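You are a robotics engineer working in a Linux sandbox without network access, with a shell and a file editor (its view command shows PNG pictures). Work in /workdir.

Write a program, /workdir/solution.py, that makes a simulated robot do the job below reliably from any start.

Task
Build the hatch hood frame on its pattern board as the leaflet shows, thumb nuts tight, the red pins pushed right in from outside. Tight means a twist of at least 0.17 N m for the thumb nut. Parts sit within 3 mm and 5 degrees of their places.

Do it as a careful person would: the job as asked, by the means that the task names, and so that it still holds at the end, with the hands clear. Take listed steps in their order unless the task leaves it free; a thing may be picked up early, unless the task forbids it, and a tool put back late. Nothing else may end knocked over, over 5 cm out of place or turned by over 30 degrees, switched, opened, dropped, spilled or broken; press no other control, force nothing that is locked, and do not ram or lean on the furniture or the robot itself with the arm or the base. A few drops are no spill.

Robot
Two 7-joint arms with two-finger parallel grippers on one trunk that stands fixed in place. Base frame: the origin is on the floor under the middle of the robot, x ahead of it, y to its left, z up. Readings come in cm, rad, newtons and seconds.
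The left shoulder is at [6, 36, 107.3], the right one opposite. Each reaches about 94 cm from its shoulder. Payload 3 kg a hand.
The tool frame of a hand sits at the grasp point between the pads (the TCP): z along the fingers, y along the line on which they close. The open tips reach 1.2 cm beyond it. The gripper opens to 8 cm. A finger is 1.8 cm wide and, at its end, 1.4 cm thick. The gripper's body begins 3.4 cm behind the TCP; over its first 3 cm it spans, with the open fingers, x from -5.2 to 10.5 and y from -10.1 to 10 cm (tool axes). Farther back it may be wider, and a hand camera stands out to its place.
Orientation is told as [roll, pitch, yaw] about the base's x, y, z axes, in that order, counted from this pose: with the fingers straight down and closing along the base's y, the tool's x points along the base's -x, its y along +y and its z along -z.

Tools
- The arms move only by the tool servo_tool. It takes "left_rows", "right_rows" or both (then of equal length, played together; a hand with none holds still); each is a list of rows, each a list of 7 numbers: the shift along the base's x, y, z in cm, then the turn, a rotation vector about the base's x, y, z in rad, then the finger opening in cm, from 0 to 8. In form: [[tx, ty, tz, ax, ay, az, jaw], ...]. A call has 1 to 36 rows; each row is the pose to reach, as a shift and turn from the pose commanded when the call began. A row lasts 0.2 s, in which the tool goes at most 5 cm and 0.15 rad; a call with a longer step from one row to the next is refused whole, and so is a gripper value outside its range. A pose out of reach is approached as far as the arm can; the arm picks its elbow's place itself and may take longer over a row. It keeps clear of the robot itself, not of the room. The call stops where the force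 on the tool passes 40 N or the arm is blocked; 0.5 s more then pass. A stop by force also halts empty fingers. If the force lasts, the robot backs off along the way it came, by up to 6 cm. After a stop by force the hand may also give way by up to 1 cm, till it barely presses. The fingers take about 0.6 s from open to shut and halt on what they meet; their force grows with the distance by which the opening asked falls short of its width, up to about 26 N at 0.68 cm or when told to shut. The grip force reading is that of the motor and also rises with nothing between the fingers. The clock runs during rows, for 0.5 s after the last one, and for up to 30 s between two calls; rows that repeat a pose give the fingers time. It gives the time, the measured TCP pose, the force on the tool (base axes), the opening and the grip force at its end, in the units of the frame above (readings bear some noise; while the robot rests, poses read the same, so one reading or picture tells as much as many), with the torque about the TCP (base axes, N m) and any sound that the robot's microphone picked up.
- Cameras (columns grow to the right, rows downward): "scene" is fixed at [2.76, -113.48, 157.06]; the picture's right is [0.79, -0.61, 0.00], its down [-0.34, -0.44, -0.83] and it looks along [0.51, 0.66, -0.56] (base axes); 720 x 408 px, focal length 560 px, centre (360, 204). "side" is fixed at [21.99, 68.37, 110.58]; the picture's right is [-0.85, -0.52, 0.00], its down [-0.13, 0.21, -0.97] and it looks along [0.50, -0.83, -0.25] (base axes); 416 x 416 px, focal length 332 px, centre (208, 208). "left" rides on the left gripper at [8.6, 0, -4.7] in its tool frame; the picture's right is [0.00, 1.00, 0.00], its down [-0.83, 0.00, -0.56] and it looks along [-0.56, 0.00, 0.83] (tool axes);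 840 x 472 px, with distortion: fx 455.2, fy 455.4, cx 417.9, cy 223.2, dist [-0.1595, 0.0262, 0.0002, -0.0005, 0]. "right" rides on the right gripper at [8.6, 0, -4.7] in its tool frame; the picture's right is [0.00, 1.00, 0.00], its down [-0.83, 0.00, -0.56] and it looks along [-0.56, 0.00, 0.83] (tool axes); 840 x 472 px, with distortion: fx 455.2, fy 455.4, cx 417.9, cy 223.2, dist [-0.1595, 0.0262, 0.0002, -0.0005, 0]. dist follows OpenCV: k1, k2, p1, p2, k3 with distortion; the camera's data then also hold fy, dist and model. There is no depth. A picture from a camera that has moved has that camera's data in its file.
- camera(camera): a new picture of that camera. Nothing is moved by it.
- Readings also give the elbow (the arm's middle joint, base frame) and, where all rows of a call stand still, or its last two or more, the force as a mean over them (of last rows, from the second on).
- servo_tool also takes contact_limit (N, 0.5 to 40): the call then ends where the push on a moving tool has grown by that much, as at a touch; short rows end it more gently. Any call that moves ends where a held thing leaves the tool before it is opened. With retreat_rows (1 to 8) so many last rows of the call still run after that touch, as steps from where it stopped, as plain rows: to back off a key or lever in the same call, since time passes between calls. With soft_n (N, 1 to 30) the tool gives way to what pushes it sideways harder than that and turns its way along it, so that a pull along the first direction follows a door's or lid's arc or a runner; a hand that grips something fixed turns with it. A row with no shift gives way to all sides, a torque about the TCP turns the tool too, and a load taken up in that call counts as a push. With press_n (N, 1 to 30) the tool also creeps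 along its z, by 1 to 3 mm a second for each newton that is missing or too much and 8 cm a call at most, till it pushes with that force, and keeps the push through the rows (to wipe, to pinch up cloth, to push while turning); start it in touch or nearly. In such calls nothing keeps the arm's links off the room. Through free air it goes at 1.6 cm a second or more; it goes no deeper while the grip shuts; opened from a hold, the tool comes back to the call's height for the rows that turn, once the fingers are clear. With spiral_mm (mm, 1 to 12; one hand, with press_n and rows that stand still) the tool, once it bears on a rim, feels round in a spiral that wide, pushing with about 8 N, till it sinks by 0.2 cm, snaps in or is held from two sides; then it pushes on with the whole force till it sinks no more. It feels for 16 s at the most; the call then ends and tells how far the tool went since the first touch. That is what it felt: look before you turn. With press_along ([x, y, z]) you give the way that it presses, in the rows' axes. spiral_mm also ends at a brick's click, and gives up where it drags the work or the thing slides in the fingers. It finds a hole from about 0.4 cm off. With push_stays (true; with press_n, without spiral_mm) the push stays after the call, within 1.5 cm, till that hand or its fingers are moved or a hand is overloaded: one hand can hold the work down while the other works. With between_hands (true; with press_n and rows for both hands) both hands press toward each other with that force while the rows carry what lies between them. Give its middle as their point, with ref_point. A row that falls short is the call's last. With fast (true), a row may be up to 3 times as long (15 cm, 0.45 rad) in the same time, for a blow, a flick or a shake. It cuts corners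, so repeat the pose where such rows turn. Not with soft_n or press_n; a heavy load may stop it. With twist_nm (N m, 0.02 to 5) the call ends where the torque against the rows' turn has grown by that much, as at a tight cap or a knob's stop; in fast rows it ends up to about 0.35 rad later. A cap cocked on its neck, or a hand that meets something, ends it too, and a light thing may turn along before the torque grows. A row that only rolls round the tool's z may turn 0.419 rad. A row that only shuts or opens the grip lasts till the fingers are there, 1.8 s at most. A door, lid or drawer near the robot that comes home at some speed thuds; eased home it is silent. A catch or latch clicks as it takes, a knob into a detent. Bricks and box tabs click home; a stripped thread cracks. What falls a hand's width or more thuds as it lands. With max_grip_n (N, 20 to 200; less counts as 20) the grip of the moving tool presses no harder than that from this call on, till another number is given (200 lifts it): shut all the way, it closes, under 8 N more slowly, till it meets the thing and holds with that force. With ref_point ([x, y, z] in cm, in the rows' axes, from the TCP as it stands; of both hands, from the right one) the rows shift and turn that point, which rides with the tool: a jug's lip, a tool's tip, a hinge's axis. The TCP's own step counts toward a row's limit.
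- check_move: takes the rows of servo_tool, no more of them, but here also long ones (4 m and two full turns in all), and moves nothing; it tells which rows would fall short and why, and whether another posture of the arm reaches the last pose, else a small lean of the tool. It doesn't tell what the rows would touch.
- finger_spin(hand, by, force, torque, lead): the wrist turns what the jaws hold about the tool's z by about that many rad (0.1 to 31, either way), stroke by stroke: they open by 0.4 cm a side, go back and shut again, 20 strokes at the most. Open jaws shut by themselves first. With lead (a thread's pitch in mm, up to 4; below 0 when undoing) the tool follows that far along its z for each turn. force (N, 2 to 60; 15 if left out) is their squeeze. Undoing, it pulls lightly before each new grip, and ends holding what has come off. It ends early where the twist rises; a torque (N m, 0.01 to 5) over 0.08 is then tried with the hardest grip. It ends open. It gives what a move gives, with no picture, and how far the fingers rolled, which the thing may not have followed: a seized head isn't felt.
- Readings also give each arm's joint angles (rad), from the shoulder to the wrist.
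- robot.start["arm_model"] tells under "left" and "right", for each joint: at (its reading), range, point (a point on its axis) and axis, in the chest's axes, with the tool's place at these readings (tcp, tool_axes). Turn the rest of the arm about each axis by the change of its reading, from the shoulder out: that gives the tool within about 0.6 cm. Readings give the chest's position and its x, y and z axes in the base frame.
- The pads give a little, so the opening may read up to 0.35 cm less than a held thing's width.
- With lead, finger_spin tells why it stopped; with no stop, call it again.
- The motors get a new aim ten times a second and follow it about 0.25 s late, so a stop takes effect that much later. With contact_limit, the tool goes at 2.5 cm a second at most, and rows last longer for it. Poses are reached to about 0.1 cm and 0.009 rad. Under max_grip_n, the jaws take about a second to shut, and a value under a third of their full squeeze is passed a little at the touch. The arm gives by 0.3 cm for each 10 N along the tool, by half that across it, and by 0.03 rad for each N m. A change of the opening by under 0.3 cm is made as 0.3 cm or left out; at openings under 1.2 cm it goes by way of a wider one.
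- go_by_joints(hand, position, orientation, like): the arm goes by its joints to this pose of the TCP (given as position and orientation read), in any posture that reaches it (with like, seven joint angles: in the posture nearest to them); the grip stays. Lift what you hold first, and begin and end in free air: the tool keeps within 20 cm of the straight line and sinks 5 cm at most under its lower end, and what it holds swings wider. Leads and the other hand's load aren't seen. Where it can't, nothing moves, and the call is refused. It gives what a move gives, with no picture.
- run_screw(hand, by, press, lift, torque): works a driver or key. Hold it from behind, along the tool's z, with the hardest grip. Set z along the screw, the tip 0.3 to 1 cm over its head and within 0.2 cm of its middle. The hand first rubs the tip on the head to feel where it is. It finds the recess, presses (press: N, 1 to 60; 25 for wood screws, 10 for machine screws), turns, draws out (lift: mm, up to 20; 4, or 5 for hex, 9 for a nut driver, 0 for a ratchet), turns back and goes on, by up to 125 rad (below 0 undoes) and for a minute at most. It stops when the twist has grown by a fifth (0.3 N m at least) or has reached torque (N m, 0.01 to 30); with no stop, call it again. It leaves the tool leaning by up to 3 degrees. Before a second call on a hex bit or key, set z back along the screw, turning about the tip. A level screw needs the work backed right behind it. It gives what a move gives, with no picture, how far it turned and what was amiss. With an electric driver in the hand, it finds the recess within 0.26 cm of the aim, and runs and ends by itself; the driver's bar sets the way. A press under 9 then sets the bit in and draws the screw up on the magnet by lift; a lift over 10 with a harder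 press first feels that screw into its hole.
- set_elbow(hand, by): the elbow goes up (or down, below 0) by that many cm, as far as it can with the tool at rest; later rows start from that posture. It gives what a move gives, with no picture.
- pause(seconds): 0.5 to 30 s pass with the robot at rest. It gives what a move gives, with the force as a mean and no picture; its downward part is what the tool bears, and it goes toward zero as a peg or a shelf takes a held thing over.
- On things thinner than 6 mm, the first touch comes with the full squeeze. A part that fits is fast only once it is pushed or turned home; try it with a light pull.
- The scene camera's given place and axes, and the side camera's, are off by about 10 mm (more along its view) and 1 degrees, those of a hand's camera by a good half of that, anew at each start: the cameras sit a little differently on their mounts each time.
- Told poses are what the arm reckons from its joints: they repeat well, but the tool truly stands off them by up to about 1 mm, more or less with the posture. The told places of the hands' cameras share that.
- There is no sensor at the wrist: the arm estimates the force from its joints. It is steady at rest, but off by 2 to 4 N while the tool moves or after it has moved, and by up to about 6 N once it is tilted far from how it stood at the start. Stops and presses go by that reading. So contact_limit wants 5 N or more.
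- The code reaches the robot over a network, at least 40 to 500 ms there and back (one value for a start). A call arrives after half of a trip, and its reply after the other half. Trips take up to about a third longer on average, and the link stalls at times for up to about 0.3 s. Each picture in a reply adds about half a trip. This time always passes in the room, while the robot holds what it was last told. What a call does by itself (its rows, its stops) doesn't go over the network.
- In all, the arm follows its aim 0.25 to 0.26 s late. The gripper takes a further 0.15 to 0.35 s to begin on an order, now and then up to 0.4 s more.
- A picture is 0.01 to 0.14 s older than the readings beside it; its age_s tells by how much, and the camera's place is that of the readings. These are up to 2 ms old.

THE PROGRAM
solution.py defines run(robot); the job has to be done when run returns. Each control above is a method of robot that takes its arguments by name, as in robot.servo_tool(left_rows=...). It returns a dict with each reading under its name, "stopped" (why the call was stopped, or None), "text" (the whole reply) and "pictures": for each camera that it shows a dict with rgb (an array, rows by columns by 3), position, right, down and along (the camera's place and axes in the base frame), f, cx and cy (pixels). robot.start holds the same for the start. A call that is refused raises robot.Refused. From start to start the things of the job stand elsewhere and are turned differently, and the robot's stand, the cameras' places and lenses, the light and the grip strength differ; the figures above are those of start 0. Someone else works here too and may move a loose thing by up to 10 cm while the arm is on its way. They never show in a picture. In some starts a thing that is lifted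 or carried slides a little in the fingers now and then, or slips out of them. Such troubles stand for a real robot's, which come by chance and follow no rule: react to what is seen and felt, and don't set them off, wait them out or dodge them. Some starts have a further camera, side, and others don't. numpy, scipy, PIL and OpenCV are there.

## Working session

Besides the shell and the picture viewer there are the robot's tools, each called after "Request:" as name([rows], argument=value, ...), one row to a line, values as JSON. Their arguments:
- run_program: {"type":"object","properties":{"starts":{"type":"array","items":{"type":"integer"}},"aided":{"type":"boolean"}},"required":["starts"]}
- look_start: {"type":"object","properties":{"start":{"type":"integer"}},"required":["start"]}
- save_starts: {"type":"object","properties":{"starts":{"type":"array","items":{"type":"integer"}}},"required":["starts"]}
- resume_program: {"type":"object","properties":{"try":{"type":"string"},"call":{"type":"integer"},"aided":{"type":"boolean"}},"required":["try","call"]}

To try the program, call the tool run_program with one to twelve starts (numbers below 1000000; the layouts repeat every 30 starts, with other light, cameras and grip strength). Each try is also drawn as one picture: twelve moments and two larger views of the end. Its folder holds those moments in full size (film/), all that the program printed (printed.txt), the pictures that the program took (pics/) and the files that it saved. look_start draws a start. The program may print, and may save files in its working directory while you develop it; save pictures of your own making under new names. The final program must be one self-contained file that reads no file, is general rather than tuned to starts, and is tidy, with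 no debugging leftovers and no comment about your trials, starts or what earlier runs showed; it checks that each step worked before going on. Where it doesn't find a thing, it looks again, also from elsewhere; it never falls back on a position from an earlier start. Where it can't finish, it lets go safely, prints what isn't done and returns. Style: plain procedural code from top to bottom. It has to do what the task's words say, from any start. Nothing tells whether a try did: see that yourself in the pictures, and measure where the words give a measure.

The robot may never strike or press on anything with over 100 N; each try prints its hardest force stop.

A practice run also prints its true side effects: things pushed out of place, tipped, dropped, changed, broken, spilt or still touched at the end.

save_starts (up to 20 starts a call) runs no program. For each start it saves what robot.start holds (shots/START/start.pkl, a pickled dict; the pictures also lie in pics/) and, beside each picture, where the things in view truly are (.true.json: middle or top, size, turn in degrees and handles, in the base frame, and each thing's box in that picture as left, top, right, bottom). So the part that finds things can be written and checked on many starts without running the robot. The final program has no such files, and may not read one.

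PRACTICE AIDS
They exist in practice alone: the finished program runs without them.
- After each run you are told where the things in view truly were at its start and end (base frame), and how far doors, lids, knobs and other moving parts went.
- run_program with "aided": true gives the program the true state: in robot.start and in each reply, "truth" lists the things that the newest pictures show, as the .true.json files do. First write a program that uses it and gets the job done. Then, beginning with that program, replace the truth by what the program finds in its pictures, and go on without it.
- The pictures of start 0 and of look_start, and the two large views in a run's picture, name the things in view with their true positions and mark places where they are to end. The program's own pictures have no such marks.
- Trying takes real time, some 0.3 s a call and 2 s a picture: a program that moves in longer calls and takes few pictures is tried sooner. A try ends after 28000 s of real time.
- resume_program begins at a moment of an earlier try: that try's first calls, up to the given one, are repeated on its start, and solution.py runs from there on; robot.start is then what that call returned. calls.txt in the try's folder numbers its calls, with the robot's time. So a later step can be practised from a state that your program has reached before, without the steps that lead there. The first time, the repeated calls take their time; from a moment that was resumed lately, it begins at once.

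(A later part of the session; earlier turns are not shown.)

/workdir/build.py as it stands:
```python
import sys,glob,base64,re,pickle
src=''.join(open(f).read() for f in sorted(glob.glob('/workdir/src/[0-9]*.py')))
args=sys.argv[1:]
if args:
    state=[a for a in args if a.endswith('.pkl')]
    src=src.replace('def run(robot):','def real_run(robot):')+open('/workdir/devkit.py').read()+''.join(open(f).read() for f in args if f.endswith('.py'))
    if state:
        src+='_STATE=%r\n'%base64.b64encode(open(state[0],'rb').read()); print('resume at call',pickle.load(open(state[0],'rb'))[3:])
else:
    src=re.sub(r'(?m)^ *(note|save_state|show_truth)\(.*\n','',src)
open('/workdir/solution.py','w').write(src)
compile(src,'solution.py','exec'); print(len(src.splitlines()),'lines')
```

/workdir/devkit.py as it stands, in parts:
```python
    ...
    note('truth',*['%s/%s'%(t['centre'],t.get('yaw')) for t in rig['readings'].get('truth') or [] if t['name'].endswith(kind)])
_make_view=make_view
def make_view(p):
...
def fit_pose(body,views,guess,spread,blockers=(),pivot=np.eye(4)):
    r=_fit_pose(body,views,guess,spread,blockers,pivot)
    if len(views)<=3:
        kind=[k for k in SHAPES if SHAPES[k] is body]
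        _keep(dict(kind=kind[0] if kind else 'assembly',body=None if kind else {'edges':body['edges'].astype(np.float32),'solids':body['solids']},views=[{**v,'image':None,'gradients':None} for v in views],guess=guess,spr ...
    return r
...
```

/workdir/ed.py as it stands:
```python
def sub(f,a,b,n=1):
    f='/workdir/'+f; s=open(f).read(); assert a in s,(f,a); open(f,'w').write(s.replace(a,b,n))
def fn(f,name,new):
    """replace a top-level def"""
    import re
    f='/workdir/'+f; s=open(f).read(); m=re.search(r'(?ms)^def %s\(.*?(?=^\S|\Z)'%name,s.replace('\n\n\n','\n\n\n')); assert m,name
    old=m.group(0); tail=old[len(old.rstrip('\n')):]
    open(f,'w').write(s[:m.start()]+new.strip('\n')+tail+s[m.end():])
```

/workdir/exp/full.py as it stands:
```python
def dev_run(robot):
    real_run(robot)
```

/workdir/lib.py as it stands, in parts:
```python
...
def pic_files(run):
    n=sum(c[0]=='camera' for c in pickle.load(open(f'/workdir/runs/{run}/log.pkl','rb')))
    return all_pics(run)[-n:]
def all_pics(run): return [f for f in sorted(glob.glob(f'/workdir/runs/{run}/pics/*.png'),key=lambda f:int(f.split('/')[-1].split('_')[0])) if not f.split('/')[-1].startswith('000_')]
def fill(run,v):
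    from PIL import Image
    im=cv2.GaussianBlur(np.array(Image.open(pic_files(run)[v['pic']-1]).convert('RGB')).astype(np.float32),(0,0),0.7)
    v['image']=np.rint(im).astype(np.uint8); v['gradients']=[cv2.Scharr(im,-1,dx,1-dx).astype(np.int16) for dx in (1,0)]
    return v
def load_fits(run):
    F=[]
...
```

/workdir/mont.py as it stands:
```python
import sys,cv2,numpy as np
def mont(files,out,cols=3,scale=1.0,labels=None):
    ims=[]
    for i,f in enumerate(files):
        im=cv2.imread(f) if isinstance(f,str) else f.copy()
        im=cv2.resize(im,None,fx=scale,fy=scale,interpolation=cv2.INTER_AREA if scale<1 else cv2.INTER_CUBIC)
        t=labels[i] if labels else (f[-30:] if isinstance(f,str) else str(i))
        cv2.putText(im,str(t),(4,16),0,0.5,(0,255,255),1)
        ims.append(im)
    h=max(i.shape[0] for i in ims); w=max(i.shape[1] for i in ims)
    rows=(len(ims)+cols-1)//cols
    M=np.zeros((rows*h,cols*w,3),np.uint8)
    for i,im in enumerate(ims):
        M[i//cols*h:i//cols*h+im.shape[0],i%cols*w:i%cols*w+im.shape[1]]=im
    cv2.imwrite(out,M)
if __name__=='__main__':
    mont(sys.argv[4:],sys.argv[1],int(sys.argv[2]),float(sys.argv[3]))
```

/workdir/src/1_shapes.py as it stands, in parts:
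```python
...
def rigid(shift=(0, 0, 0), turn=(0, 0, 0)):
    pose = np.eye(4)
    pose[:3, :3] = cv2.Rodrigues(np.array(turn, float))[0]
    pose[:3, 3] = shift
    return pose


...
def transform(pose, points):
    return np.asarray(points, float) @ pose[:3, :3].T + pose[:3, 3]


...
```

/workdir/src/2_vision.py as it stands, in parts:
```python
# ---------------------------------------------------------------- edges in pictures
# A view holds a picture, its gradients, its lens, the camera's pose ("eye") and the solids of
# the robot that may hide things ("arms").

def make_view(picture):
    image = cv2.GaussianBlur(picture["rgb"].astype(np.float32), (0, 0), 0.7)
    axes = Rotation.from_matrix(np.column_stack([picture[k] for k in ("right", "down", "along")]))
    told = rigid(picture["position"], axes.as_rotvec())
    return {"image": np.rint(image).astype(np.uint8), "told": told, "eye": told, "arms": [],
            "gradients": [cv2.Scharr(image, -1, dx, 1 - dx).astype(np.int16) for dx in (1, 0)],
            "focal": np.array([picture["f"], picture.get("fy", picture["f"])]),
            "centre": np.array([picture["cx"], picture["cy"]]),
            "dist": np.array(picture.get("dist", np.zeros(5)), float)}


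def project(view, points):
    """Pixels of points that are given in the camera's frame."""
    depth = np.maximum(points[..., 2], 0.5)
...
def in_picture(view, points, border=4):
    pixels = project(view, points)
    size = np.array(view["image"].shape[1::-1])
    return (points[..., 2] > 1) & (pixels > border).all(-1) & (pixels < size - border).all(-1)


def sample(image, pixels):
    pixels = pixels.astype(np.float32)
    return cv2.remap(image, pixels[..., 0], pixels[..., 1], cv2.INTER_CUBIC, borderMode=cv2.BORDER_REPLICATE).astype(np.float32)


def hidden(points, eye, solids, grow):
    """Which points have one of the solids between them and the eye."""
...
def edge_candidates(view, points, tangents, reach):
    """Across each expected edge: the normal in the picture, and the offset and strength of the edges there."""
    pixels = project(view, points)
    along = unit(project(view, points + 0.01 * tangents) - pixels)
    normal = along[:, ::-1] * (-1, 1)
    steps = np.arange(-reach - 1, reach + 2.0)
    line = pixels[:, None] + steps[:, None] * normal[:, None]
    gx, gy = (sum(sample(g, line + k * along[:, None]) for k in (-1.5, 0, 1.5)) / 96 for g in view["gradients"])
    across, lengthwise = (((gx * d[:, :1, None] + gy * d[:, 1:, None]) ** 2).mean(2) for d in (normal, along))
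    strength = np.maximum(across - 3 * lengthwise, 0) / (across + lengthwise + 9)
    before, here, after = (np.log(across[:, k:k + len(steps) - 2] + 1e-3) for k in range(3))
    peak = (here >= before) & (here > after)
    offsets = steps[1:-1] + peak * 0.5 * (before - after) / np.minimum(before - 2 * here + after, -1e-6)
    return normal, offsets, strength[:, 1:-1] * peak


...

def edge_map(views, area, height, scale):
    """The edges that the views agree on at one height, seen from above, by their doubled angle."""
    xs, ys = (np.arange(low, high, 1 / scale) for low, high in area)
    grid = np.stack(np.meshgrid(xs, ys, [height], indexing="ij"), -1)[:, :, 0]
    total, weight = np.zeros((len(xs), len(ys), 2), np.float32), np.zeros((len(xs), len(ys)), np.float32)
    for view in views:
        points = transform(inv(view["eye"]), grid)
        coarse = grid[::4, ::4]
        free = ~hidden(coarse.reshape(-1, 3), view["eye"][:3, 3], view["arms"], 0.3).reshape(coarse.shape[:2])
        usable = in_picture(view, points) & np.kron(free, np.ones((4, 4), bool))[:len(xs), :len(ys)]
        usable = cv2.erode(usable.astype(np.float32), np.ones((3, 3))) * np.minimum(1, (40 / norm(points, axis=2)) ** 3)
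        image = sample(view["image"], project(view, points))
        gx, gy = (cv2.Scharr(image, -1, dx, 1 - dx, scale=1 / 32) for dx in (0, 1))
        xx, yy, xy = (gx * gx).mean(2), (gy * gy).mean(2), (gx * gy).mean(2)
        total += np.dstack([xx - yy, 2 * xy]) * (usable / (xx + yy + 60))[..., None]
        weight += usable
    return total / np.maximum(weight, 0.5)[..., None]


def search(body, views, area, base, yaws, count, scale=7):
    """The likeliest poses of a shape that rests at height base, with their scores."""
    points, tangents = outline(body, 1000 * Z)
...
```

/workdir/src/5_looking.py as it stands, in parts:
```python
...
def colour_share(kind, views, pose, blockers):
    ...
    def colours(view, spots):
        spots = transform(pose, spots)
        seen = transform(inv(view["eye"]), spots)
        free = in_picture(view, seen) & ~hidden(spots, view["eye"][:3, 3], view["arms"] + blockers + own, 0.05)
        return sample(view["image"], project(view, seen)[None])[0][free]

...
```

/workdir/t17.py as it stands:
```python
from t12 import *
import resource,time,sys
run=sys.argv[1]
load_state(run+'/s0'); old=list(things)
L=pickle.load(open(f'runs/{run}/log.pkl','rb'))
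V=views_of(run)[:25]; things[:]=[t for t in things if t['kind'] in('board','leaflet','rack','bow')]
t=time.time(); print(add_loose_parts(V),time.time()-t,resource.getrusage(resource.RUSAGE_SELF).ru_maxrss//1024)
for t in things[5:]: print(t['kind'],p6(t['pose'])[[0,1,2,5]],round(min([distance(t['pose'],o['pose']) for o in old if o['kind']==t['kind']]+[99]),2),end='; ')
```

```bash
cd /workdir && export OMP_NUM_THREADS=1 OPENBLAS_NUM_THREADS=1 && python - <<'E'
from ed import *
f='src/2_vision.py'
fn(f,'make_view','''
def make_view(picture):
    axes = Rotation.from_matrix(np.column_stack([picture[k] for k in ("right", "down", "along")]))
    told = rigid(picture["position"], axes.as_rotvec())
    return {"image": picture["rgb"], "told": told, "eye": told, "arms": [],
            "focal": np.array([picture["f"], picture.get("fy", picture["f"])]),
            "centre": np.array([picture["cx"], picture["cy"]]),
            "dist": np.array(picture.get("dist", np.zeros(5)), float)}


def smoothed(view):
    return cv2.GaussianBlur(view["image"].astype(np.float32), (0, 0), 0.7)
''')
sub(f,"# A view holds a picture, its gradients, its lens,","# A view holds a picture, its lens,")
sub(f,'''borderMode=cv2.BORDER_REPLICATE).astype(np.float32)''','''borderMode=cv2.BORDER_REPLICATE)''')
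sub(f,'''    gx, gy = (sum(sample(g, line + k * along[:, None]) for k in (-1.5, 0, 1.5)) / 96 for g in view["gradients"])
''','''    image = smoothed(view)
    gradients = (cv2.Scharr(image, -1, dx, 1 - dx, scale=1 / 96) for dx in (1, 0))
    gx, gy = (sum(sample(g, line + k * along[:, None]) for k in (-1.5, 0, 1.5)) for g in gradients)
''')
fn(f,'edge_map','''
def edge_map(views, area, height, scale):
    """The edges that the views agree on at one height, seen from above, by their doubled angle."""
    xs, ys = (np.arange(low + 1.5 / scale, high, 4 / scale) for low, high in area)
    grid = np.stack(np.meshgrid(xs, ys, [height], indexing="ij"), -1)[:, :, 0]
    total = np.zeros((4 * len(xs), 4 * len(ys), 3), np.float32)
    for view in views:
        points = transform(inv(view["eye"]), grid)
        usable = in_picture(view, points)
        usable[usable] = ~hidden(grid[usable], view["eye"][:3, 3], view["arms"], 0.3)
        j, i, columns, rows = cv2.boundingRect(usable.astype(np.uint8))
        if min(columns, rows) > 2:
            coarse = np.dstack([project(view, points), usable * np.minimum(1, (40 / norm(points, axis=2)) ** 3)])
            fine = cv2.resize(coarse[i:i + rows, j:j + columns].astype(np.float32), None, fx=4, fy=4)
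            weight = cv2.erode(fine[..., 2], np.ones((5, 5)), borderValue=0)
            image = sample(smoothed(view), fine[..., :2])
            gx, gy = (cv2.Scharr(image, -1, dx, 1 - dx, scale=1 / 32) for dx in (0, 1))
            xx, yy, xy = (cv2.transform(a * b, np.ones((1, 3)) / 3) for a, b in ((gx, gx), (gy, gy), (gx, gy)))
            total[4 * i:4 * (i + rows), 4 * j:4 * (j + columns)] += np.dstack([xx - yy, 2 * xy, xx + yy + 60]) * (weight / (xx + yy + 60))[..., None]
    return total[..., :2] / np.maximum(total[..., 2:], 0.5)
''')
sub('src/5_looking.py','''sample(view["image"], project(view, seen)[None])[0][free]''','''sample(smoothed(view), project(view, seen)[None])[0][free]''')
sub('devkit.py',"'image':None,'gradients':None","'image':None")
fn('lib.py','fill','''
def fill(run,v):
    from PIL import Image
    v['image']=np.array(Image.open(pic_files(run)[v['pic']-1]).convert('RGB'))
    return v
''')
E
python t17.py 015_start4; python t17.py 015_start2
```

```text
[] 22.829736948013306 319
weight [101.165 -46.171  73.994  -0.   ] 0.03; pad [72.659 10.639 73.994  0.111] 0.02; pad [74.131 18.045 73.994 -0.002] 0.09; batten [ 75.289 -32.425  73.994   0.093] 0.14; batten [ 72.791 -38.563  73.994   0.05 ] 0.18; batten [ 75.337 -43.655  73.994  -0.017] 0.07; mount [ 59.936 -49.685  73.994   0.134] 0.03; mount [ 63.824 -54.91   73.994  -0.376] 0.04; mount [ 92.353 -48.419  73.994  -2.476] 0.04; mount [ 70.662 -49.588  73.994   0.209] 0.05; pin [ 56.814 -15.36   74.734  -1.772] 0.01; pin [ 58.235 -22.5    74.734  -1.457] 0.01; pin [ 55.605 -42.046  74.734   1.449] 0.03; pin [ 59.907 -31.878  74.734   1.675] 0.02; nut [54.176 -8.479 73.994  0.   ] 0.02; nut [59.372 -1.504 73.994  0.   ] 0.01; nut [55.445  7.671 73.994  0.   ] 0.01; nut [53.566 -0.602 73.994  0.   ]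 0.02; [] 22.896939039230347 193
weight [101.187 -45.892  73.996   0.   ] 0.04; pad [72.776  9.672 73.996  0.006] 0.03; pad [77.789 18.411 73.996 -0.052] 0.19; batten [ 77.543 -43.332  73.996   0.043] 0.07; batten [ 77.567 -37.916  73.996   0.035] 0.06; batten [ 73.201 -32.497  73.996   0.092] 0.1; mount [ 55.373 -54.562  73.996   0.36 ] 0.01; mount [ 93.585 -50.877  73.996   1.52 ] 0.05; mount [ 83.224 -48.841  73.996  -1.418] 0.04; mount [ 67.063 -50.235  73.996  -0.615] 0.07; pin [ 58.64  -11.229  74.736  -1.572] 0.0; pin [ 59.15  -45.208  74.736   1.535] 0.2; pin [ 57.018 -22.779  74.736  -1.71 ] 0.02; pin [ 55.539 -32.255  74.736   1.582] 0.2; nut [57.81   1.978 73.996  0.   ] 0.01; nut [55.186 15.791 73.996  0.   ] 0.03; nut [58.083 -3.328 73.996  0.   ] 0.01; nut [60.243 18.798 73.996  0.   ] 0.03; 
```

```bash
cd /workdir && export OMP_NUM_THREADS=1 OPENBLAS_NUM_THREADS=1 && python -m cProfile -s cumtime t17.py 015_start4 2>&1 | tail -n +2 | head -36 | cut -c1-150; python -c "
from lib import *
import resource
print(resource.getrusage(resource.RUSAGE_SELF).ru_maxrss//1024)"; ls -la runs/015_start4/*.pkl | head -5
```

```text
weight [101.165 -46.171  73.994  -0.   ] 0.03; pad [72.659 10.639 73.994  0.111] 0.02; pad [74.131 18.045 73.994 -0.002] 0.09; batten [ 75.289 -32.425

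   Ordered by: cumulative time

   ncalls  tottime  percall  cumtime  percall filename:lineno(function)
    409/1    0.004    0.000   32.298   32.298 {built-in method builtins.exec}
        1    0.037    0.037   32.298   32.298 t17.py:1(<module>)
        1    0.000    0.000   28.931   28.931 7_survey.py:95(add_loose_parts)
        6    0.002    0.000   28.904    4.817 5_looking.py:117(candidates)
        6    0.576    0.096   21.724    3.621 2_vision.py:213(search)
     1586   16.003    0.010   16.003    0.010 {filter2D}
       12    0.478    0.040    4.938    0.412 2_vision.py:192(edge_map)
       42    0.001    0.000    3.980    0.095 2_vision.py:177(fit_pose)
       42    0.032    0.001    3.975    0.095 2_vision.py:137(fit)
     4404    1.407    0.000    2.871    0.001 2_vision.py:43(hidden)
        1    0.030    0.030    2.723    2.723 t12.py:4(views_of)
     1725    0.004    0.000    2.684    0.002 2_vision.py:16(smoothed)
     1764    2.419    0.001    2.419    0.001 {GaussianBlur}
      108    0.011    0.000    2.359    0.022 5_looking.py:76(colour_share)
      936    0.014    0.000    2.317    0.002 5_looking.py:78(colours)
      148    0.001    0.000    2.193    0.015 Image.py:1017(convert)
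      296    0.007    0.000    2.173    0.007 ImageFile.py:291(load)
     1188    2.131    0.002    2.131    0.002 {method 'decode' of 'ImagingDecoder' objects}
      489    0.078    0.000    2.086    0.004 2_vision.py:92(edge_candidates)
     4170    0.009    0.000    2.026    0.000 2_vision.py:38(sample)
     4170    1.748    0.000    1.748    0.000 {remap}
       57    0.003    0.000    1.264    0.022 __init__.py:1(<module>)
     1467    0.004    0.000    1.046    0.001 2_vision.py:101(<genexpr>)
    85146    0.897    0.000    0.897    0.000 {method 'reduce' of 'numpy.ufunc' objects}
      117    0.002    0.000    0.827    0.007 {built-in method builtins.sorted}
       66    0.000    0.000    0.826    0.013 5_looking.py:96(nearest_views)
     1650    0.007    0.000    0.825    0.000 5_looking.py:98(rank)
     1578    0.810    0.001    0.810    0.001 {Scharr}
      504    0.016    0.000    0.796    0.002 2_vision.py:81(visible_edges)
     9372    0.512    0.000    0.709    0.000 2_vision.py:20(project)
   128080    0.310    0.000    0.685    0.000 _linalg.py:2623(norm)
82
-rw-r--r-- 1 agent agent    25716 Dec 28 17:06 runs/015_start4/crash.pkl
-rw-r--r-- 1 agent agent 12127669 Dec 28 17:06 runs/015_start4/fits.pkl
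-rw-r--r-- 1 agent agent  3741196 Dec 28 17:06 runs/015_start4/log.pkl
-rw-r--r-- 1 agent agent    10447 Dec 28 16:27 runs/015_start4/s0.pkl
-rw-r--r-- 1 agent agent    11232 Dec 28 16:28 runs/015_start4/s1.pkl
```

```bash
cd /workdir && python build.py exp/full.py
```

```text
1646 lines
```

Request:
run_program(starts=[1,3,7,8,9,10,11,12,13,14,15,16], aided=true)

```text
start 1: the program ran to its end; ended at 616 s after 294 calls; force stops 0; side effects: none; picture: runs/016_start1/film.png
truly, at the start (base frame, cm): teak pad middle [71.4, 10.4, 75.0], turned -88.0 degrees; teak pad middle [74.7, 18.7, 75.0], turned 92.0 degrees; deck mount middle [69.4, -48.3, 75.6], turned -68.0 degrees; quick pin middle [55.3, -16.5, 74.7], turned -173.0 degrees; deck mount middle [65.2, -54.6, 75.6], turned -95.0 degrees; quick pin middle [59.4, -18.1, 74.7], turned 179.0 degrees; deck mount middle [89.7, -48.8, 75.6], turned 113.0 degrees; quick pin middle [56.6, -28.7, 74.7], turned -169.0 degrees; deck mount middle [76.0, -55.5, 75.6], turned -99.0 degrees; quick pin middle [60.2, -38.8, 74.7], turned -169.0 degrees; hood bow middle [74.0, 32.1, 83.6], turned 0.0 degrees; hood bow middle [74.0, 24.9, 83.6], turned 0.0 degrees; roof batten middle [76.0, -32.4, 74.5], turned -90.0 degrees; roof batten middle [77.9, -37.8, 74.5], turned -97.0 degrees; roof batten middle [76.0, -42.8, 74.5], turned -90.0 degrees; thumb nut middle [54.8, 18.6, 75.0], turned 3.0 degrees
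truly, at the end (base frame, cm): teak pad middle [75.8, -24.0, 76.2], turned -90.0 degrees; teak pad middle [75.8, 2.0, 76.2], turned 90.0 degrees; deck mount middle [67.2, 2.0, 78.0], turned 90.0 degrees; quick pin middle [55.3, -16.5, 74.7], turned -173.0 degrees; deck mount middle [84.3, 1.9, 78.0], turned -90.0 degrees; quick pin middle [59.4, -18.1, 74.7], turned 179.0 degrees; deck mount middle [67.4, -23.8, 79.2], turned 92.0 degrees; quick pin middle [56.6, -28.7, 74.7], turned -169.0 degrees; deck mount middle [84.4, -23.9, 78.0], turned -90.0 degrees; quick pin middle [60.2, -38.8, 74.7], turned -169.0 degrees; hood bow middle [74.0, 32.1, 83.6], turned 0.0 degrees; hood bow middle [74.0, 24.9, 83.6], turned 0.0 degrees; roof batten middle [76.0, -32.4, 74.5], turned -90.0 degrees; roof batten middle [77.9, -37.8, 74.5], turned -97.0 degrees; roof batten middle [76.0, -42.8, 74.5], turned -90.0 degrees; thumb nut middle [54.8, 18.6, 75.0], turned 3.0 degrees
the right hand did not get through (stopped in row 3 (right hand): the held thing left the tool; the commanded pose is now the measured one): trying again
the mount does not sit right: trying again
CRASH Trouble('a mount was lost')

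start 3: the program ran to its end; ended at 709 s after 374 calls; force stops 1, the hardest at 40 N; side effects: hood nut3 is still touched; picture: runs/016_start3/film.png
truly, at the start (base frame, cm): teak pad middle [71.8, 6.4, 75.0], turned -87.0 degrees; teak pad middle [78.5, 13.9, 75.0], turned -87.0 degrees; deck mount middle [57.2, -53.4, 75.6], turned -180.0 degrees; quick pin middle [57.7, -20.5, 74.7], turned -171.0 degrees; deck mount middle [58.7, -61.9, 75.6], turned 81.0 degrees; quick pin middle [58.4, -29.7, 74.7], turned 168.0 degrees; deck mount middle [65.4, -54.1, 75.6], turned 120.0 degrees; quick pin middle [57.4, -38.1, 74.7], turned 179.0 degrees; deck mount middle [84.2, -56.7, 75.6], turned -83.0 degrees; quick pin middle [56.3, -45.1, 74.7], turned 179.0 degrees; hood bow middle [74.0, 27.1, 83.6], turned 0.0 degrees; hood bow middle [74.0, 19.9, 83.6], turned 0.0 degrees; roof batten middle [73.3, -36.1, 74.5], turned -94.0 degrees; roof batten middle [75.7, -41.0, 74.5], turned -89.0 degrees; roof batten middle [73.4, -46.5, 74.5], turned -92.0 degrees; thumb nut middle [55.8, 14.3, 75.0], turned 112.0 degrees
truly, at the end (base frame, cm): teak pad middle [75.8, -29.0, 76.2], turned -90.0 degrees; teak pad middle [75.8, -3.0, 76.2], turned -90.0 degrees; deck mount middle [84.3, -29.0, 78.0], turned -90.0 degrees; quick pin middle [57.7, -20.5, 74.7], turned -171.0 degrees; deck mount middle [67.3, -2.9, 78.0], turned 90.0 degrees; quick pin middle [58.4, -29.7, 74.7], turned 168.0 degrees; deck mount middle [84.4, -3.0, 78.0], turned -90.0 degrees; quick pin middle [57.4, -38.1, 74.7], turned 179.0 degrees; deck mount middle [67.2, -29.0, 78.0], turned 90.0 degrees; quick pin middle [56.3, -45.1, 74.7], turned 179.0 degrees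; hood bow middle [74.0, 27.1, 83.6], turned 0.0 degrees; hood bow middle [74.0, 19.9, 83.6], turned 0.0 degrees; roof batten middle [73.3, -36.1, 74.5], turned -94.0 degrees; roof batten middle [75.7, -41.0, 74.5], turned -89.0 degrees; roof batten middle [73.4, -46.5, 74.5], turned -92.0 degrees; thumb nut middle [81.6, -3.0, 77.9], turned 74.0 degrees
CRASH Refused('row 1 steps farther than a row can; nothing moved')

start 7: the program ran to its end; ended at 1801 s after 872 calls; force stops 0; side effects: hood pin3 is still touched; picture: runs/016_start7/film.png
truly, at the start (base frame, cm): teak pad middle [74.0, 11.2, 75.0], turned -90.0 degrees; teak pad middle [78.3, 18.0, 75.0], turned -84.0 degrees; deck mount middle [66.1, -48.1, 75.6], turned 103.0 degrees; quick pin middle [58.1, -14.7, 74.7], turned 158.0 degrees; deck mount middle [61.3, -55.7, 75.6], turned -84.0 degrees; quick pin middle [54.6, -21.6, 74.7], turned -180.0 degrees; deck mount middle [77.4, -48.5, 75.6], turned -81.0 degrees; quick pin middle [56.3, -31.9, 74.7], turned -148.0 degrees; deck mount middle [88.9, -49.7, 75.6], turned -85.0 degrees; quick pin middle [56.7, -39.3, 74.7], turned -172.0 degrees; hood bow middle [74.0, 32.1, 83.6], turned 0.0 degrees; hood bow middle [74.0, 24.9, 83.6], turned 0.0 degrees; roof batten middle [75.9, -32.0, 74.5], turned -96.0 degrees; roof batten middle [74.6, -37.2, 74.5], turned -90.0 degrees; roof batten middle [81.1, -41.7, 74.5], turned -89.0 degrees; thumb nut middle [57.4, 14.6, 75.0], turned -42.0 degrees
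truly, at the end (base frame, cm): teak pad middle [75.8, -24.0, 76.2], turned -90.0 degrees; teak pad middle [75.8, 2.0, 76.2], turned -90.0 degrees; deck mount middle [67.3, 1.9, 78.0], turned 90.0 degrees; quick pin middle [58.1, -14.7, 74.7], turned 158.0 degrees; deck mount middle [84.2, 1.9, 78.0], turned -90.0 degrees; quick pin middle [54.6, -21.6, 74.7], turned -180.0 degrees; deck mount middle [84.3, -24.0, 78.0], turned -90.0 degrees; quick pin middle [56.3, -31.9, 74.7], turned -148.0 degrees; deck mount middle [67.3, -24.0, 78.0], turned 90.0 degrees; quick pin middle [50.3, 11.1, 82.0], turned 76.0 degrees; hood bow middle [86.7, -11.0, 85.7], turned -90.0 degrees; hood bow middle [64.8, -11.0, 85.7], turned -90.0 degrees; roof batten middle [75.9, -32.0, 74.5], turned -96.0 degrees; roof batten middle [74.6, -37.2, 74.5], turned -90.0 degrees; roof batten middle [81.1, -41.7, 74.5], turned -89.0 degrees; thumb nut middle [70.0, 2.0, 77.9], turned -79.0 degrees
the right hand did not get through (stopped in row 11 (right hand): the held thing left the tool; the commanded pose is now the measured one): trying again
the mount can't be fitted as it is held: trying again
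the mount can't be fitted as it is held: trying again
the mount can't be fitted as it is held: trying again
the mount can't be fitted as it is held: trying again
the mount can't be fitted as it is held: trying again
the mount can't be fitted as it is held: trying again
the right hand did not get through (stopped in row 5 (right hand): the held thing left the tool; the commanded pose is now the measured one): trying again
CRASH Refused('row 1 steps farther than a row can; nothing moved')

start 8: the program ran to its end; ended at 1194 s after 595 calls; force stops 0; side effects: hood bow1 is still touched; picture: runs/016_start8/film.png
truly, at the start (base frame, cm): teak pad middle [71.9, 7.5, 75.0], turned -91.0 degrees; teak pad middle [74.0, 13.0, 75.0], turned -90.0 degrees; deck mount middle [60.9, -57.9, 75.6], turned 153.0 degrees; quick pin middle [55.8, -19.2, 74.7], turned -178.0 degrees; deck mount middle [91.3, -57.5, 75.6], turned 163.0 degrees; quick pin middle [58.9, -29.4, 74.7], turned 164.0 degrees; deck mount middle [72.4, -53.3, 75.6], turned -76.0 degrees; quick pin middle [58.7, -37.7, 74.7], turned -169.0 degrees; deck mount middle [76.7, -59.5, 75.6], turned -101.0 degrees; quick pin middle [57.4, -49.2, 74.7], turned -155.0 degrees; hood bow middle [74.0, 27.1, 83.6], turned 0.0 degrees; hood bow middle [74.0, 19.9, 83.6], turned 0.0 degrees; roof batten middle [75.5, -37.7, 74.5], turned -87.0 degrees; roof batten middle [77.2, -42.8, 74.5], turned -91.0 degrees; roof batten middle [75.8, -47.6, 74.5], turned -90.0 degrees; thumb nut middle [54.4, 13.0, 75.0], turned 97.0 degrees
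truly, at the end (base frame, cm): teak pad middle [75.8, -29.0, 76.2], turned -90.0 degrees; teak pad middle [75.8, -3.1, 76.2], turned -90.0 degrees; deck mount middle [84.2, -3.0, 78.0], turned -89.0 degrees; quick pin middle [55.8, -19.2, 74.7], turned -178.0 degrees; deck mount middle [67.3, -28.9, 78.0], turned 90.0 degrees; quick pin middle [58.9, -29.4, 74.7], turned 164.0 degrees; deck mount middle [84.4, -29.0, 78.0], turned -90.0 degrees; quick pin middle [58.7, -37.7, 74.7], turned -169.0 degrees; deck mount middle [67.2, -3.1, 78.0], turned 90.0 degrees; quick pin middle [57.4, -49.2, 74.7], turned -155.0 degrees; hood bow middle [74.0, 27.1, 83.6], turned 0.0 degrees; hood bow middle [86.9, -16.0, 90.5], turned -90.0 degrees; roof batten middle [75.5, -37.7, 74.5], turned -87.0 degrees; roof batten middle [77.2, -42.8, 74.5], turned -91.0 degrees; roof batten middle [75.8, -47.6, 74.5], turned -90.0 degrees; thumb nut middle [81.6, -3.0, 77.9], turned 57.0 degrees
the bow can't be fitted as it is held: trying again
CRASH Trouble('there is no free way for the right hand')

start 9: the program ran to its end; ended at 1667 s after 829 calls; force stops 3, the hardest at 42 N; side effects: hood nut1 is still touched; picture: runs/016_start9/film.png
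truly, at the start (base frame, cm): teak pad middle [72.5, 10.6, 75.0], turned -94.0 degrees; teak pad middle [76.3, 18.0, 75.0], turned -84.0 degrees; deck mount middle [75.8, -56.9, 75.6], turned 109.0 degrees; quick pin middle [57.5, -15.3, 74.7], turned 169.0 degrees; deck mount middle [64.5, -49.8, 75.6], turned 50.0 degrees; quick pin middle [56.1, -23.8, 74.7], turned 164.0 degrees; deck mount middle [80.7, -49.7, 75.6], turned -103.0 degrees; quick pin middle [56.6, -31.3, 74.7], turned -163.0 degrees; deck mount middle [92.6, -51.7, 75.6], turned -179.0 degrees; quick pin middle [59.8, -39.8, 74.7], turned 174.0 degrees; hood bow middle [74.0, 32.1, 83.6], turned 0.0 degrees; hood bow middle [74.0, 24.9, 83.6], turned 0.0 degrees; roof batten middle [74.6, -32.8, 74.5], turned -86.0 degrees; roof batten middle [77.3, -37.7, 74.5], turned -88.0 degrees; roof batten middle [78.9, -43.2, 74.5], turned -91.0 degrees; thumb nut middle [54.3, 12.8, 75.0], turned -121.0 degrees
truly, at the end (base frame, cm): teak pad middle [75.8, -24.0, 76.2], turned -90.0 degrees; teak pad middle [75.8, 2.0, 76.2], turned -90.0 degrees; deck mount middle [67.2, 1.9, 78.0], turned 90.0 degrees; quick pin middle [57.5, -15.3, 74.7], turned 169.0 degrees; deck mount middle [84.3, 2.0, 78.0], turned -90.0 degrees; quick pin middle [56.1, -23.8, 74.7], turned 164.0 degrees; deck mount middle [84.3, -24.0, 78.0], turned -90.0 degrees; quick pin middle [56.6, -31.3, 74.7], turned -163.0 degrees; deck mount middle [67.2, -24.0, 78.0], turned 90.0 degrees; quick pin middle [59.8, -39.8, 74.7], turned 174.0 degrees; hood bow middle [74.0, 32.1, 83.6], turned 0.0 degrees; hood bow middle [74.0, 24.9, 83.6], turned 0.0 degrees; roof batten middle [74.6, -32.8, 74.5], turned -86.0 degrees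; roof batten middle [77.3, -37.7, 74.5], turned -88.0 degrees; roof batten middle [78.9, -43.2, 74.5], turned -91.0 degrees; thumb nut middle [54.3, 12.8, 75.0], turned -121.0 degrees
the nut did not come tight: trying again
the nut can't be fitted as it is held: trying again
the nut did not go in: trying again
the nut did not go in: trying again
the nut did not go in: trying again
CRASH Trouble('the right hand did not get through (None)')

start 10: the program ran to its end; ended at 1039 s after 500 calls; force stops 1, the hardest at 43 N; side effects: hood nut1 is still touched; picture: runs/016_start10/film.png
truly, at the start (base frame, cm): teak pad middle [74.5, 11.9, 75.0], turned 88.0 degrees; teak pad middle [72.6, 18.9, 75.0], turned -89.0 degrees; deck mount middle [66.1, -49.2, 75.6], turned -61.0 degrees; quick pin middle [58.6, -14.7, 74.7], turned -180.0 degrees; deck mount middle [61.7, -56.1, 75.6], turned -79.0 degrees; quick pin middle [56.2, -24.0, 74.7], turned -163.0 degrees; deck mount middle [76.5, -49.7, 75.6], turned 24.0 degrees; quick pin middle [56.3, -32.6, 74.7], turned -170.0 degrees; deck mount middle [89.8, -54.5, 75.6], turned -63.0 degrees; quick pin middle [58.1, -42.3, 74.7], turned 150.0 degrees; hood bow middle [74.0, 32.1, 83.6], turned 0.0 degrees; hood bow middle [74.0, 24.9, 83.6], turned 0.0 degrees; roof batten middle [75.8, -32.5, 74.5], turned -90.0 degrees; roof batten middle [77.9, -37.6, 74.5], turned -87.0 degrees; roof batten middle [80.5, -41.9, 74.5], turned -89.0 degrees; thumb nut middle [55.5, 8.1, 75.0], turned -64.0 degrees
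truly, at the end (base frame, cm): teak pad middle [75.8, -24.0, 76.2], turned 91.0 degrees; teak pad middle [75.8, 2.0, 76.2], turned -90.0 degrees; deck mount middle [84.3, -23.8, 78.0], turned -86.0 degrees; quick pin middle [58.6, -14.7, 74.7], turned -180.0 degrees; deck mount middle [84.4, 2.1, 78.0], turned -90.0 degrees; quick pin middle [56.2, -24.0, 74.7], turned -163.0 degrees; deck mount middle [67.3, 2.0, 78.0], turned 90.0 degrees; quick pin middle [56.3, -32.6, 74.7], turned -170.0 degrees; deck mount middle [67.3, -24.0, 78.0], turned 90.0 degrees; quick pin middle [58.1, -42.3, 74.7], turned 150.0 degrees; hood bow middle [74.0, 32.1, 83.6], turned 0.0 degrees; hood bow middle [74.0, 24.9, 83.6], turned 0.0 degrees; roof batten middle [75.8, -32.5, 74.5], turned -90.0 degrees; roof batten middle [77.9, -37.6, 74.5], turned -87.0 degrees; roof batten middle [80.5, -41.9, 74.5], turned -89.0 degrees; thumb nut middle [55.5, 8.1, 75.0], turned -64.0 degrees
the mount did not come up: trying again
the nut is not where it was: trying again
CRASH Refused('row 1 steps farther than a row can; nothing moved')

start 11: the program ran to its end; ended at 1115 s after 559 calls; force stops 3, the hardest at 60 N; side effects: none; picture: runs/016_start11/film.png
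truly, at the start (base frame, cm): teak pad middle [67.3, 10.1, 75.0], turned -84.0 degrees; teak pad middle [73.0, 18.4, 75.0], turned -94.0 degrees; deck mount middle [66.0, -49.9, 75.6], turned -155.0 degrees; quick pin middle [58.7, -15.8, 74.7], turned 179.0 degrees; deck mount middle [56.0, -53.7, 75.6], turned 14.0 degrees; quick pin middle [57.1, -25.0, 74.7], turned 158.0 degrees; deck mount middle [85.1, -48.6, 75.6], turned -85.0 degrees; quick pin middle [57.6, -33.1, 74.7], turned 174.0 degrees; deck mount middle [76.6, -51.1, 75.6], turned -14.0 degrees; quick pin middle [56.6, -41.8, 74.7], turned -156.0 degrees; hood bow middle [74.0, 32.1, 83.6], turned 0.0 degrees; hood bow middle [74.0, 24.9, 83.6], turned 0.0 degrees; roof batten middle [75.8, -31.8, 74.5], turned -92.0 degrees; roof batten middle [73.2, -38.7, 74.5], turned -91.0 degrees; roof batten middle [76.0, -42.8, 74.5], turned -90.0 degrees; thumb nut middle [55.9, 21.2, 75.0], turned 72.0 degrees
truly, at the end (base frame, cm): teak pad middle [75.8, -24.0, 76.2], turned -90.0 degrees; teak pad middle [75.8, 2.0, 76.2], turned -90.0 degrees; deck mount middle [84.4, -23.8, 78.0], turned -87.0 degrees; quick pin middle [58.7, -15.8, 74.7], turned 179.0 degrees; deck mount middle [84.3, 2.0, 78.0], turned -90.0 degrees; quick pin middle [57.1, -25.0, 74.7], turned 158.0 degrees; deck mount middle [67.3, -24.0, 78.0], turned 91.0 degrees; quick pin middle [57.6, -33.1, 74.7], turned 174.0 degrees; deck mount middle [67.2, 2.0, 78.0], turned 90.0 degrees; quick pin middle [56.6, -41.8, 74.7], turned -156.0 degrees; hood bow middle [74.0, 32.1, 83.6], turned 0.0 degrees; hood bow middle [74.0, 24.9, 83.6], turned 0.0 degrees; roof batten middle [75.8, -31.8, 74.5], turned -92.0 degrees; roof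 batten middle [73.2, -38.7, 74.5], turned -91.0 degrees; roof batten middle [76.0, -42.8, 74.5], turned -90.0 degrees; thumb nut middle [55.9, 21.2, 75.0], turned 72.0 degrees
the nut did not come tight: trying again
CRASH Trouble('a nut was lost')

start 12: the program ran to its end; ended at 1459 s after 759 calls; force stops 0; side effects: none; picture: runs/016_start12/film.png
truly, at the start (base frame, cm): teak pad middle [74.0, 11.2, 75.0], turned -90.0 degrees; teak pad middle [73.2, 18.1, 75.0], turned -87.0 degrees; deck mount middle [69.2, -50.3, 75.6], turned -93.0 degrees; quick pin middle [55.0, -15.8, 74.7], turned -180.0 degrees; deck mount middle [57.7, -53.9, 75.6], turned 42.0 degrees; quick pin middle [59.1, -19.3, 74.7], turned -171.0 degrees; deck mount middle [56.8, -46.0, 75.6], turned -98.0 degrees; quick pin middle [58.7, -27.9, 74.7], turned -154.0 degrees; deck mount middle [81.5, -53.2, 75.6], turned 35.0 degrees; quick pin middle [57.2, -36.3, 74.7], turned 153.0 degrees; hood bow middle [74.0, 32.1, 83.6], turned 0.0 degrees; hood bow middle [74.0, 24.9, 83.6], turned 0.0 degrees; roof batten middle [75.4, -32.3, 74.5], turned -86.0 degrees; roof batten middle [75.5, -37.3, 74.5], turned -92.0 degrees; roof batten middle [79.2, -44.7, 74.5], turned -89.0 degrees; thumb nut middle [55.8, 11.6, 75.0], turned -88.0 degrees
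truly, at the end (base frame, cm): teak pad middle [75.8, -24.0, 76.2], turned -90.0 degrees; teak pad middle [75.8, 2.0, 76.2], turned -90.0 degrees; deck mount middle [84.3, -24.0, 78.0], turned -90.0 degrees; quick pin middle [55.0, -15.8, 74.7], turned -180.0 degrees; deck mount middle [84.3, 1.9, 78.0], turned -90.0 degrees; quick pin middle [59.1, -19.3, 74.7], turned -171.0 degrees; deck mount middle [67.4, 1.9, 78.0], turned 90.0 degrees; quick pin middle [58.7, -27.9, 74.7], turned -154.0 degrees; deck mount middle [67.2, -24.0, 78.0], turned 90.0 degrees; quick pin middle [57.2, -36.3, 74.7], turned 153.0 degrees; hood bow middle [74.0, 37.0, 78.1], turned 2.0 degrees; hood bow middle [86.8, -11.0, 85.7], turned 90.0 degrees; roof batten middle [75.4, -32.3, 74.5], turned -86.0 degrees; roof batten middle [75.5, -37.3, 74.5], turned -92.0 degrees; roof batten middle [79.2, -44.7, 74.5], turned -89.0 degrees; thumb nut middle [70.0, 2.0, 77.9], turned -111.0 degrees
the right hand did not get through (stopped in row 4 (right hand): the held thing left the tool; the commanded pose is now the measured one): trying again
the bow did not come up: trying again
the right hand did not get through (None): trying again
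CRASH Trouble('a bow was lost')

start 13: the program ran to its end; ended at 1192 s after 605 calls; force stops 1, the hardest at 46 N; side effects: none; picture: runs/016_start13/film.png
truly, at the start (base frame, cm): teak pad middle [71.4, 9.8, 75.0], turned -89.0 degrees; teak pad middle [75.0, 17.1, 75.0], turned -93.0 degrees; deck mount middle [62.4, -49.4, 75.6], turned 90.0 degrees; quick pin middle [55.1, -13.8, 74.7], turned 168.0 degrees; deck mount middle [68.2, -56.7, 75.6], turned -111.0 degrees; quick pin middle [58.7, -10.9, 74.7], turned 177.0 degrees; deck mount middle [78.9, -54.0, 75.6], turned 9.0 degrees; quick pin middle [58.3, -30.6, 74.7], turned 177.0 degrees; deck mount middle [89.9, -49.3, 75.6], turned 55.0 degrees; quick pin middle [56.5, -42.5, 74.7], turned 178.0 degrees; hood bow middle [74.0, 32.1, 83.6], turned 0.0 degrees; hood bow middle [74.0, 24.9, 83.6], turned 0.0 degrees; roof batten middle [75.7, -32.7, 74.5], turned -95.0 degrees; roof batten middle [75.1, -39.0, 74.5], turned -89.0 degrees; roof batten middle [76.0, -42.8, 74.5], turned -90.0 degrees; thumb nut middle [57.3, 17.4, 75.0], turned -84.0 degrees
truly, at the end (base frame, cm): teak pad middle [75.9, -24.0, 76.2], turned -90.0 degrees; teak pad middle [75.8, 2.0, 76.2], turned -90.0 degrees; deck mount middle [84.3, 2.1, 78.0], turned -89.0 degrees; quick pin middle [55.1, -13.8, 74.7], turned 168.0 degrees; deck mount middle [84.4, -24.0, 78.0], turned -90.0 degrees; quick pin middle [58.7, -10.9, 74.7], turned 177.0 degrees; deck mount middle [67.3, 1.9, 78.0], turned 90.0 degrees; quick pin middle [58.3, -30.6, 74.7], turned 177.0 degrees; deck mount middle [67.3, -24.0, 78.0], turned 92.0 degrees; quick pin middle [56.5, -42.5, 74.7], turned 178.0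 degrees; hood bow middle [74.0, 32.1, 83.6], turned 0.0 degrees; hood bow middle [74.0, 24.9, 83.6], turned 0.0 degrees; roof batten middle [75.7, -32.7, 74.5], turned -95.0 degrees; roof batten middle [75.1, -39.0, 74.5], turned -89.0 degrees; roof batten middle [76.0, -42.8, 74.5], turned -90.0 degrees; thumb nut middle [70.0, 2.0, 77.9], turned -114.0 degrees
CRASH Refused('row 1 steps farther than a row can; nothing moved')

start 14: the program ran to its end; ended at 794 s after 402 calls; force stops 1, the hardest at 44 N; side effects: hood nut3 is still touched; picture: runs/016_start14/film.png
truly, at the start (base frame, cm): teak pad middle [74.9, 10.5, 75.0], turned -89.0 degrees; teak pad middle [86.0, 18.9, 75.0], turned 85.0 degrees; deck mount middle [68.3, -56.2, 75.6], turned 90.0 degrees; quick pin middle [55.6, -15.0, 74.7], turned 172.0 degrees; deck mount middle [58.6, -53.2, 75.6], turned -117.0 degrees; quick pin middle [57.2, -22.1, 74.7], turned -168.0 degrees; deck mount middle [79.6, -48.4, 75.6], turned -81.0 degrees; quick pin middle [60.3, -32.2, 74.7], turned 175.0 degrees; deck mount middle [78.5, -56.1, 75.6], turned 59.0 degrees; quick pin middle [56.2, -39.4, 74.7], turned 177.0 degrees; hood bow middle [74.0, 32.1, 83.6], turned 0.0 degrees; hood bow middle [74.0, 24.9, 83.6], turned 0.0 degrees; roof batten middle [75.7, -31.5, 74.5], turned -93.0 degrees; roof batten middle [91.2, -36.1, 74.5], turned -90.0 degrees; roof batten middle [75.0, -42.6, 74.5], turned -86.0 degrees; thumb nut middle [62.9, 19.2, 75.0], turned -99.0 degrees
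truly, at the end (base frame, cm): teak pad middle [75.8, -24.0, 76.2], turned -90.0 degrees; teak pad middle [75.8, 2.0, 76.2], turned 90.0 degrees; deck mount middle [67.3, -24.0, 78.0], turned 90.0 degrees; quick pin middle [55.6, -15.0, 74.7], turned 172.0 degrees; deck mount middle [84.3, 2.0, 78.0], turned -90.0 degrees; quick pin middle [57.2, -22.1, 74.7], turned -168.0 degrees; deck mount middle [84.4, -24.0, 78.0], turned -90.0 degrees; quick pin middle [60.3, -32.2, 74.7], turned 175.0 degrees; deck mount middle [67.2, 1.9, 78.0], turned 90.0 degrees; quick pin middle [56.2, -39.4, 74.7], turned 177.0 degrees; hood bow middle [74.0, 32.1, 83.6], turned 0.0 degrees; hood bow middle [74.0, 24.9, 83.6], turned 0.0 degrees; roof batten middle [75.7, -31.5, 74.5], turned -93.0 degrees; roof batten middle [91.2, -36.1, 74.5], turned -90.0 degrees; roof batten middle [75.0, -42.6, 74.5], turned -86.0 degrees; thumb nut middle [62.9, 19.2, 75.0], turned -99.0 degrees
the mount can't be fitted as it is held: trying again
CRASH Refused('row 1 steps farther than a row can; nothing moved')

start 15: the program ran to its end; ended at 288 s after 133 calls; force stops 0; side effects: hood mount3 is still touched; picture: runs/016_start15/film.png
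truly, at the start (base frame, cm): teak pad middle [74.5, 11.3, 75.0], turned -89.0 degrees; teak pad middle [74.3, 18.5, 75.0], turned -89.0 degrees; deck mount middle [92.4, -50.2, 75.6], turned 5.0 degrees; quick pin middle [58.2, -9.9, 74.7], turned 172.0 degrees; deck mount middle [68.4, -51.6, 75.6], turned 46.0 degrees; quick pin middle [56.9, -18.2, 74.7], turned 172.0 degrees; deck mount middle [81.6, -52.8, 75.6], turned -124.0 degrees; quick pin middle [57.5, -25.6, 74.7], turned -171.0 degrees; deck mount middle [58.3, -52.9, 75.6], turned -28.0 degrees; quick pin middle [57.6, -41.0, 74.7], turned -153.0 degrees; hood bow middle [74.0, 32.1, 83.6], turned 0.0 degrees; hood bow middle [74.0, 24.9, 83.6], turned 0.0 degrees; roof batten middle [73.7, -32.1, 74.5], turned -92.0 degrees; roof batten middle [75.5, -36.7, 74.5], turned -90.0 degrees; roof batten middle [75.6, -42.8, 74.5], turned -101.0 degrees; thumb nut middle [57.6, 18.6, 75.0], turned -103.0 degrees
truly, at the end (base frame, cm): teak pad middle [75.8, -23.9, 76.2], turned -90.0 degrees; teak pad middle [75.9, 2.1, 76.2], turned -90.0 degrees; deck mount middle [92.4, -50.2, 75.6], turned 5.0 degrees; quick pin middle [58.2, -9.9, 74.7], turned 172.0 degrees; deck mount middle [68.4, -51.6, 75.6], turned 46.0 degrees; quick pin middle [56.9, -18.2, 74.7], turned 172.0 degrees; deck mount middle [81.6, -52.8, 75.6], turned -124.0 degrees; quick pin middle [57.5, -25.6, 74.7], turned -171.0 degrees; deck mount middle [84.4, 2.0, 81.8], turned -90.0 degrees; quick pin middle [57.6, -41.0, 74.7], turned -153.0 degrees; hood bow middle [74.0, 32.1, 83.6], turned 0.0 degrees; hood bow middle [74.0, 24.9, 83.6], turned 0.0 degrees; roof batten middle [73.7, -32.1, 74.5], turned -92.0 degrees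; roof batten middle [75.5, -36.7, 74.5], turned -90.0 degrees; roof batten middle [75.6, -42.8, 74.5], turned -101.0 degrees; thumb nut middle [57.6, 18.6, 75.0], turned -103.0 degrees
the mount can't be fitted as it is held: trying again
CRASH Trouble('there is no free way for the left hand')

start 16: the program ran to its end; ended at 810 s after 439 calls; force stops 1, the hardest at 40 N; side effects: none; picture: runs/016_start16/film.png
truly, at the start (base frame, cm): teak pad middle [71.2, 10.6, 75.0], turned -93.0 degrees; teak pad middle [76.1, 18.5, 75.0], turned -90.0 degrees; deck mount middle [58.7, -47.3, 75.6], turned 84.0 degrees; quick pin middle [57.2, -14.3, 74.7], turned 163.0 degrees; deck mount middle [64.6, -53.5, 75.6], turned -89.0 degrees; quick pin middle [56.4, -22.1, 74.7], turned -167.0 degrees; deck mount middle [77.9, -52.5, 75.6], turned -103.0 degrees; quick pin middle [61.3, -38.7, 74.7], turned 171.0 degrees; deck mount middle [89.9, -49.5, 75.6], turned 133.0 degrees; quick pin middle [54.8, -35.8, 74.7], turned -178.0 degrees; hood bow middle [74.0, 32.1, 83.6], turned 0.0 degrees; hood bow middle [74.0, 24.9, 83.6], turned 0.0 degrees; roof batten middle [73.0, -32.7, 74.5], turned -89.0 degrees; roof batten middle [77.5, -38.0, 74.5], turned -91.0 degrees; roof batten middle [79.9, -42.3, 74.5], turned -89.0 degrees; thumb nut middle [59.7, 16.5, 75.0], turned 65.0 degrees
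truly, at the end (base frame, cm): teak pad middle [75.8, -24.0, 76.2], turned -90.0 degrees; teak pad middle [75.8, 2.0, 76.2], turned -90.0 degrees; deck mount middle [84.3, 1.9, 78.0], turned -90.0 degrees; quick pin middle [57.2, -14.3, 74.7], turned 163.0 degrees; deck mount middle [67.3, 2.0, 78.0], turned 89.0 degrees; quick pin middle [56.4, -22.1, 74.7], turned -167.0 degrees; deck mount middle [84.3, -24.0, 78.0], turned -90.0 degrees; quick pin middle [61.3, -38.7, 74.7], turned 171.0 degrees; deck mount middle [67.3, -23.9, 78.0], turned 90.0 degrees; quick pin middle [54.8, -35.8, 74.7], turned -178.0 degrees; hood bow middle [74.0, 32.1, 83.6], turned 0.0 degrees; hood bow middle [74.0, 24.9, 83.6], turned 0.0 degrees; roof batten middle [73.0, -32.7, 74.5], turned -89.0 degrees; roof batten middle [77.5, -38.0, 74.5], turned -91.0 degrees; roof batten middle [79.9, -42.3, 74.5], turned -89.0 degrees; thumb nut middle [59.7, 16.5, 75.0], turned 65.0 degrees
the left hand did not get through (None): trying again
the nut did not come tight: trying again
CRASH Trouble('the right hand did not get through (None)')
```

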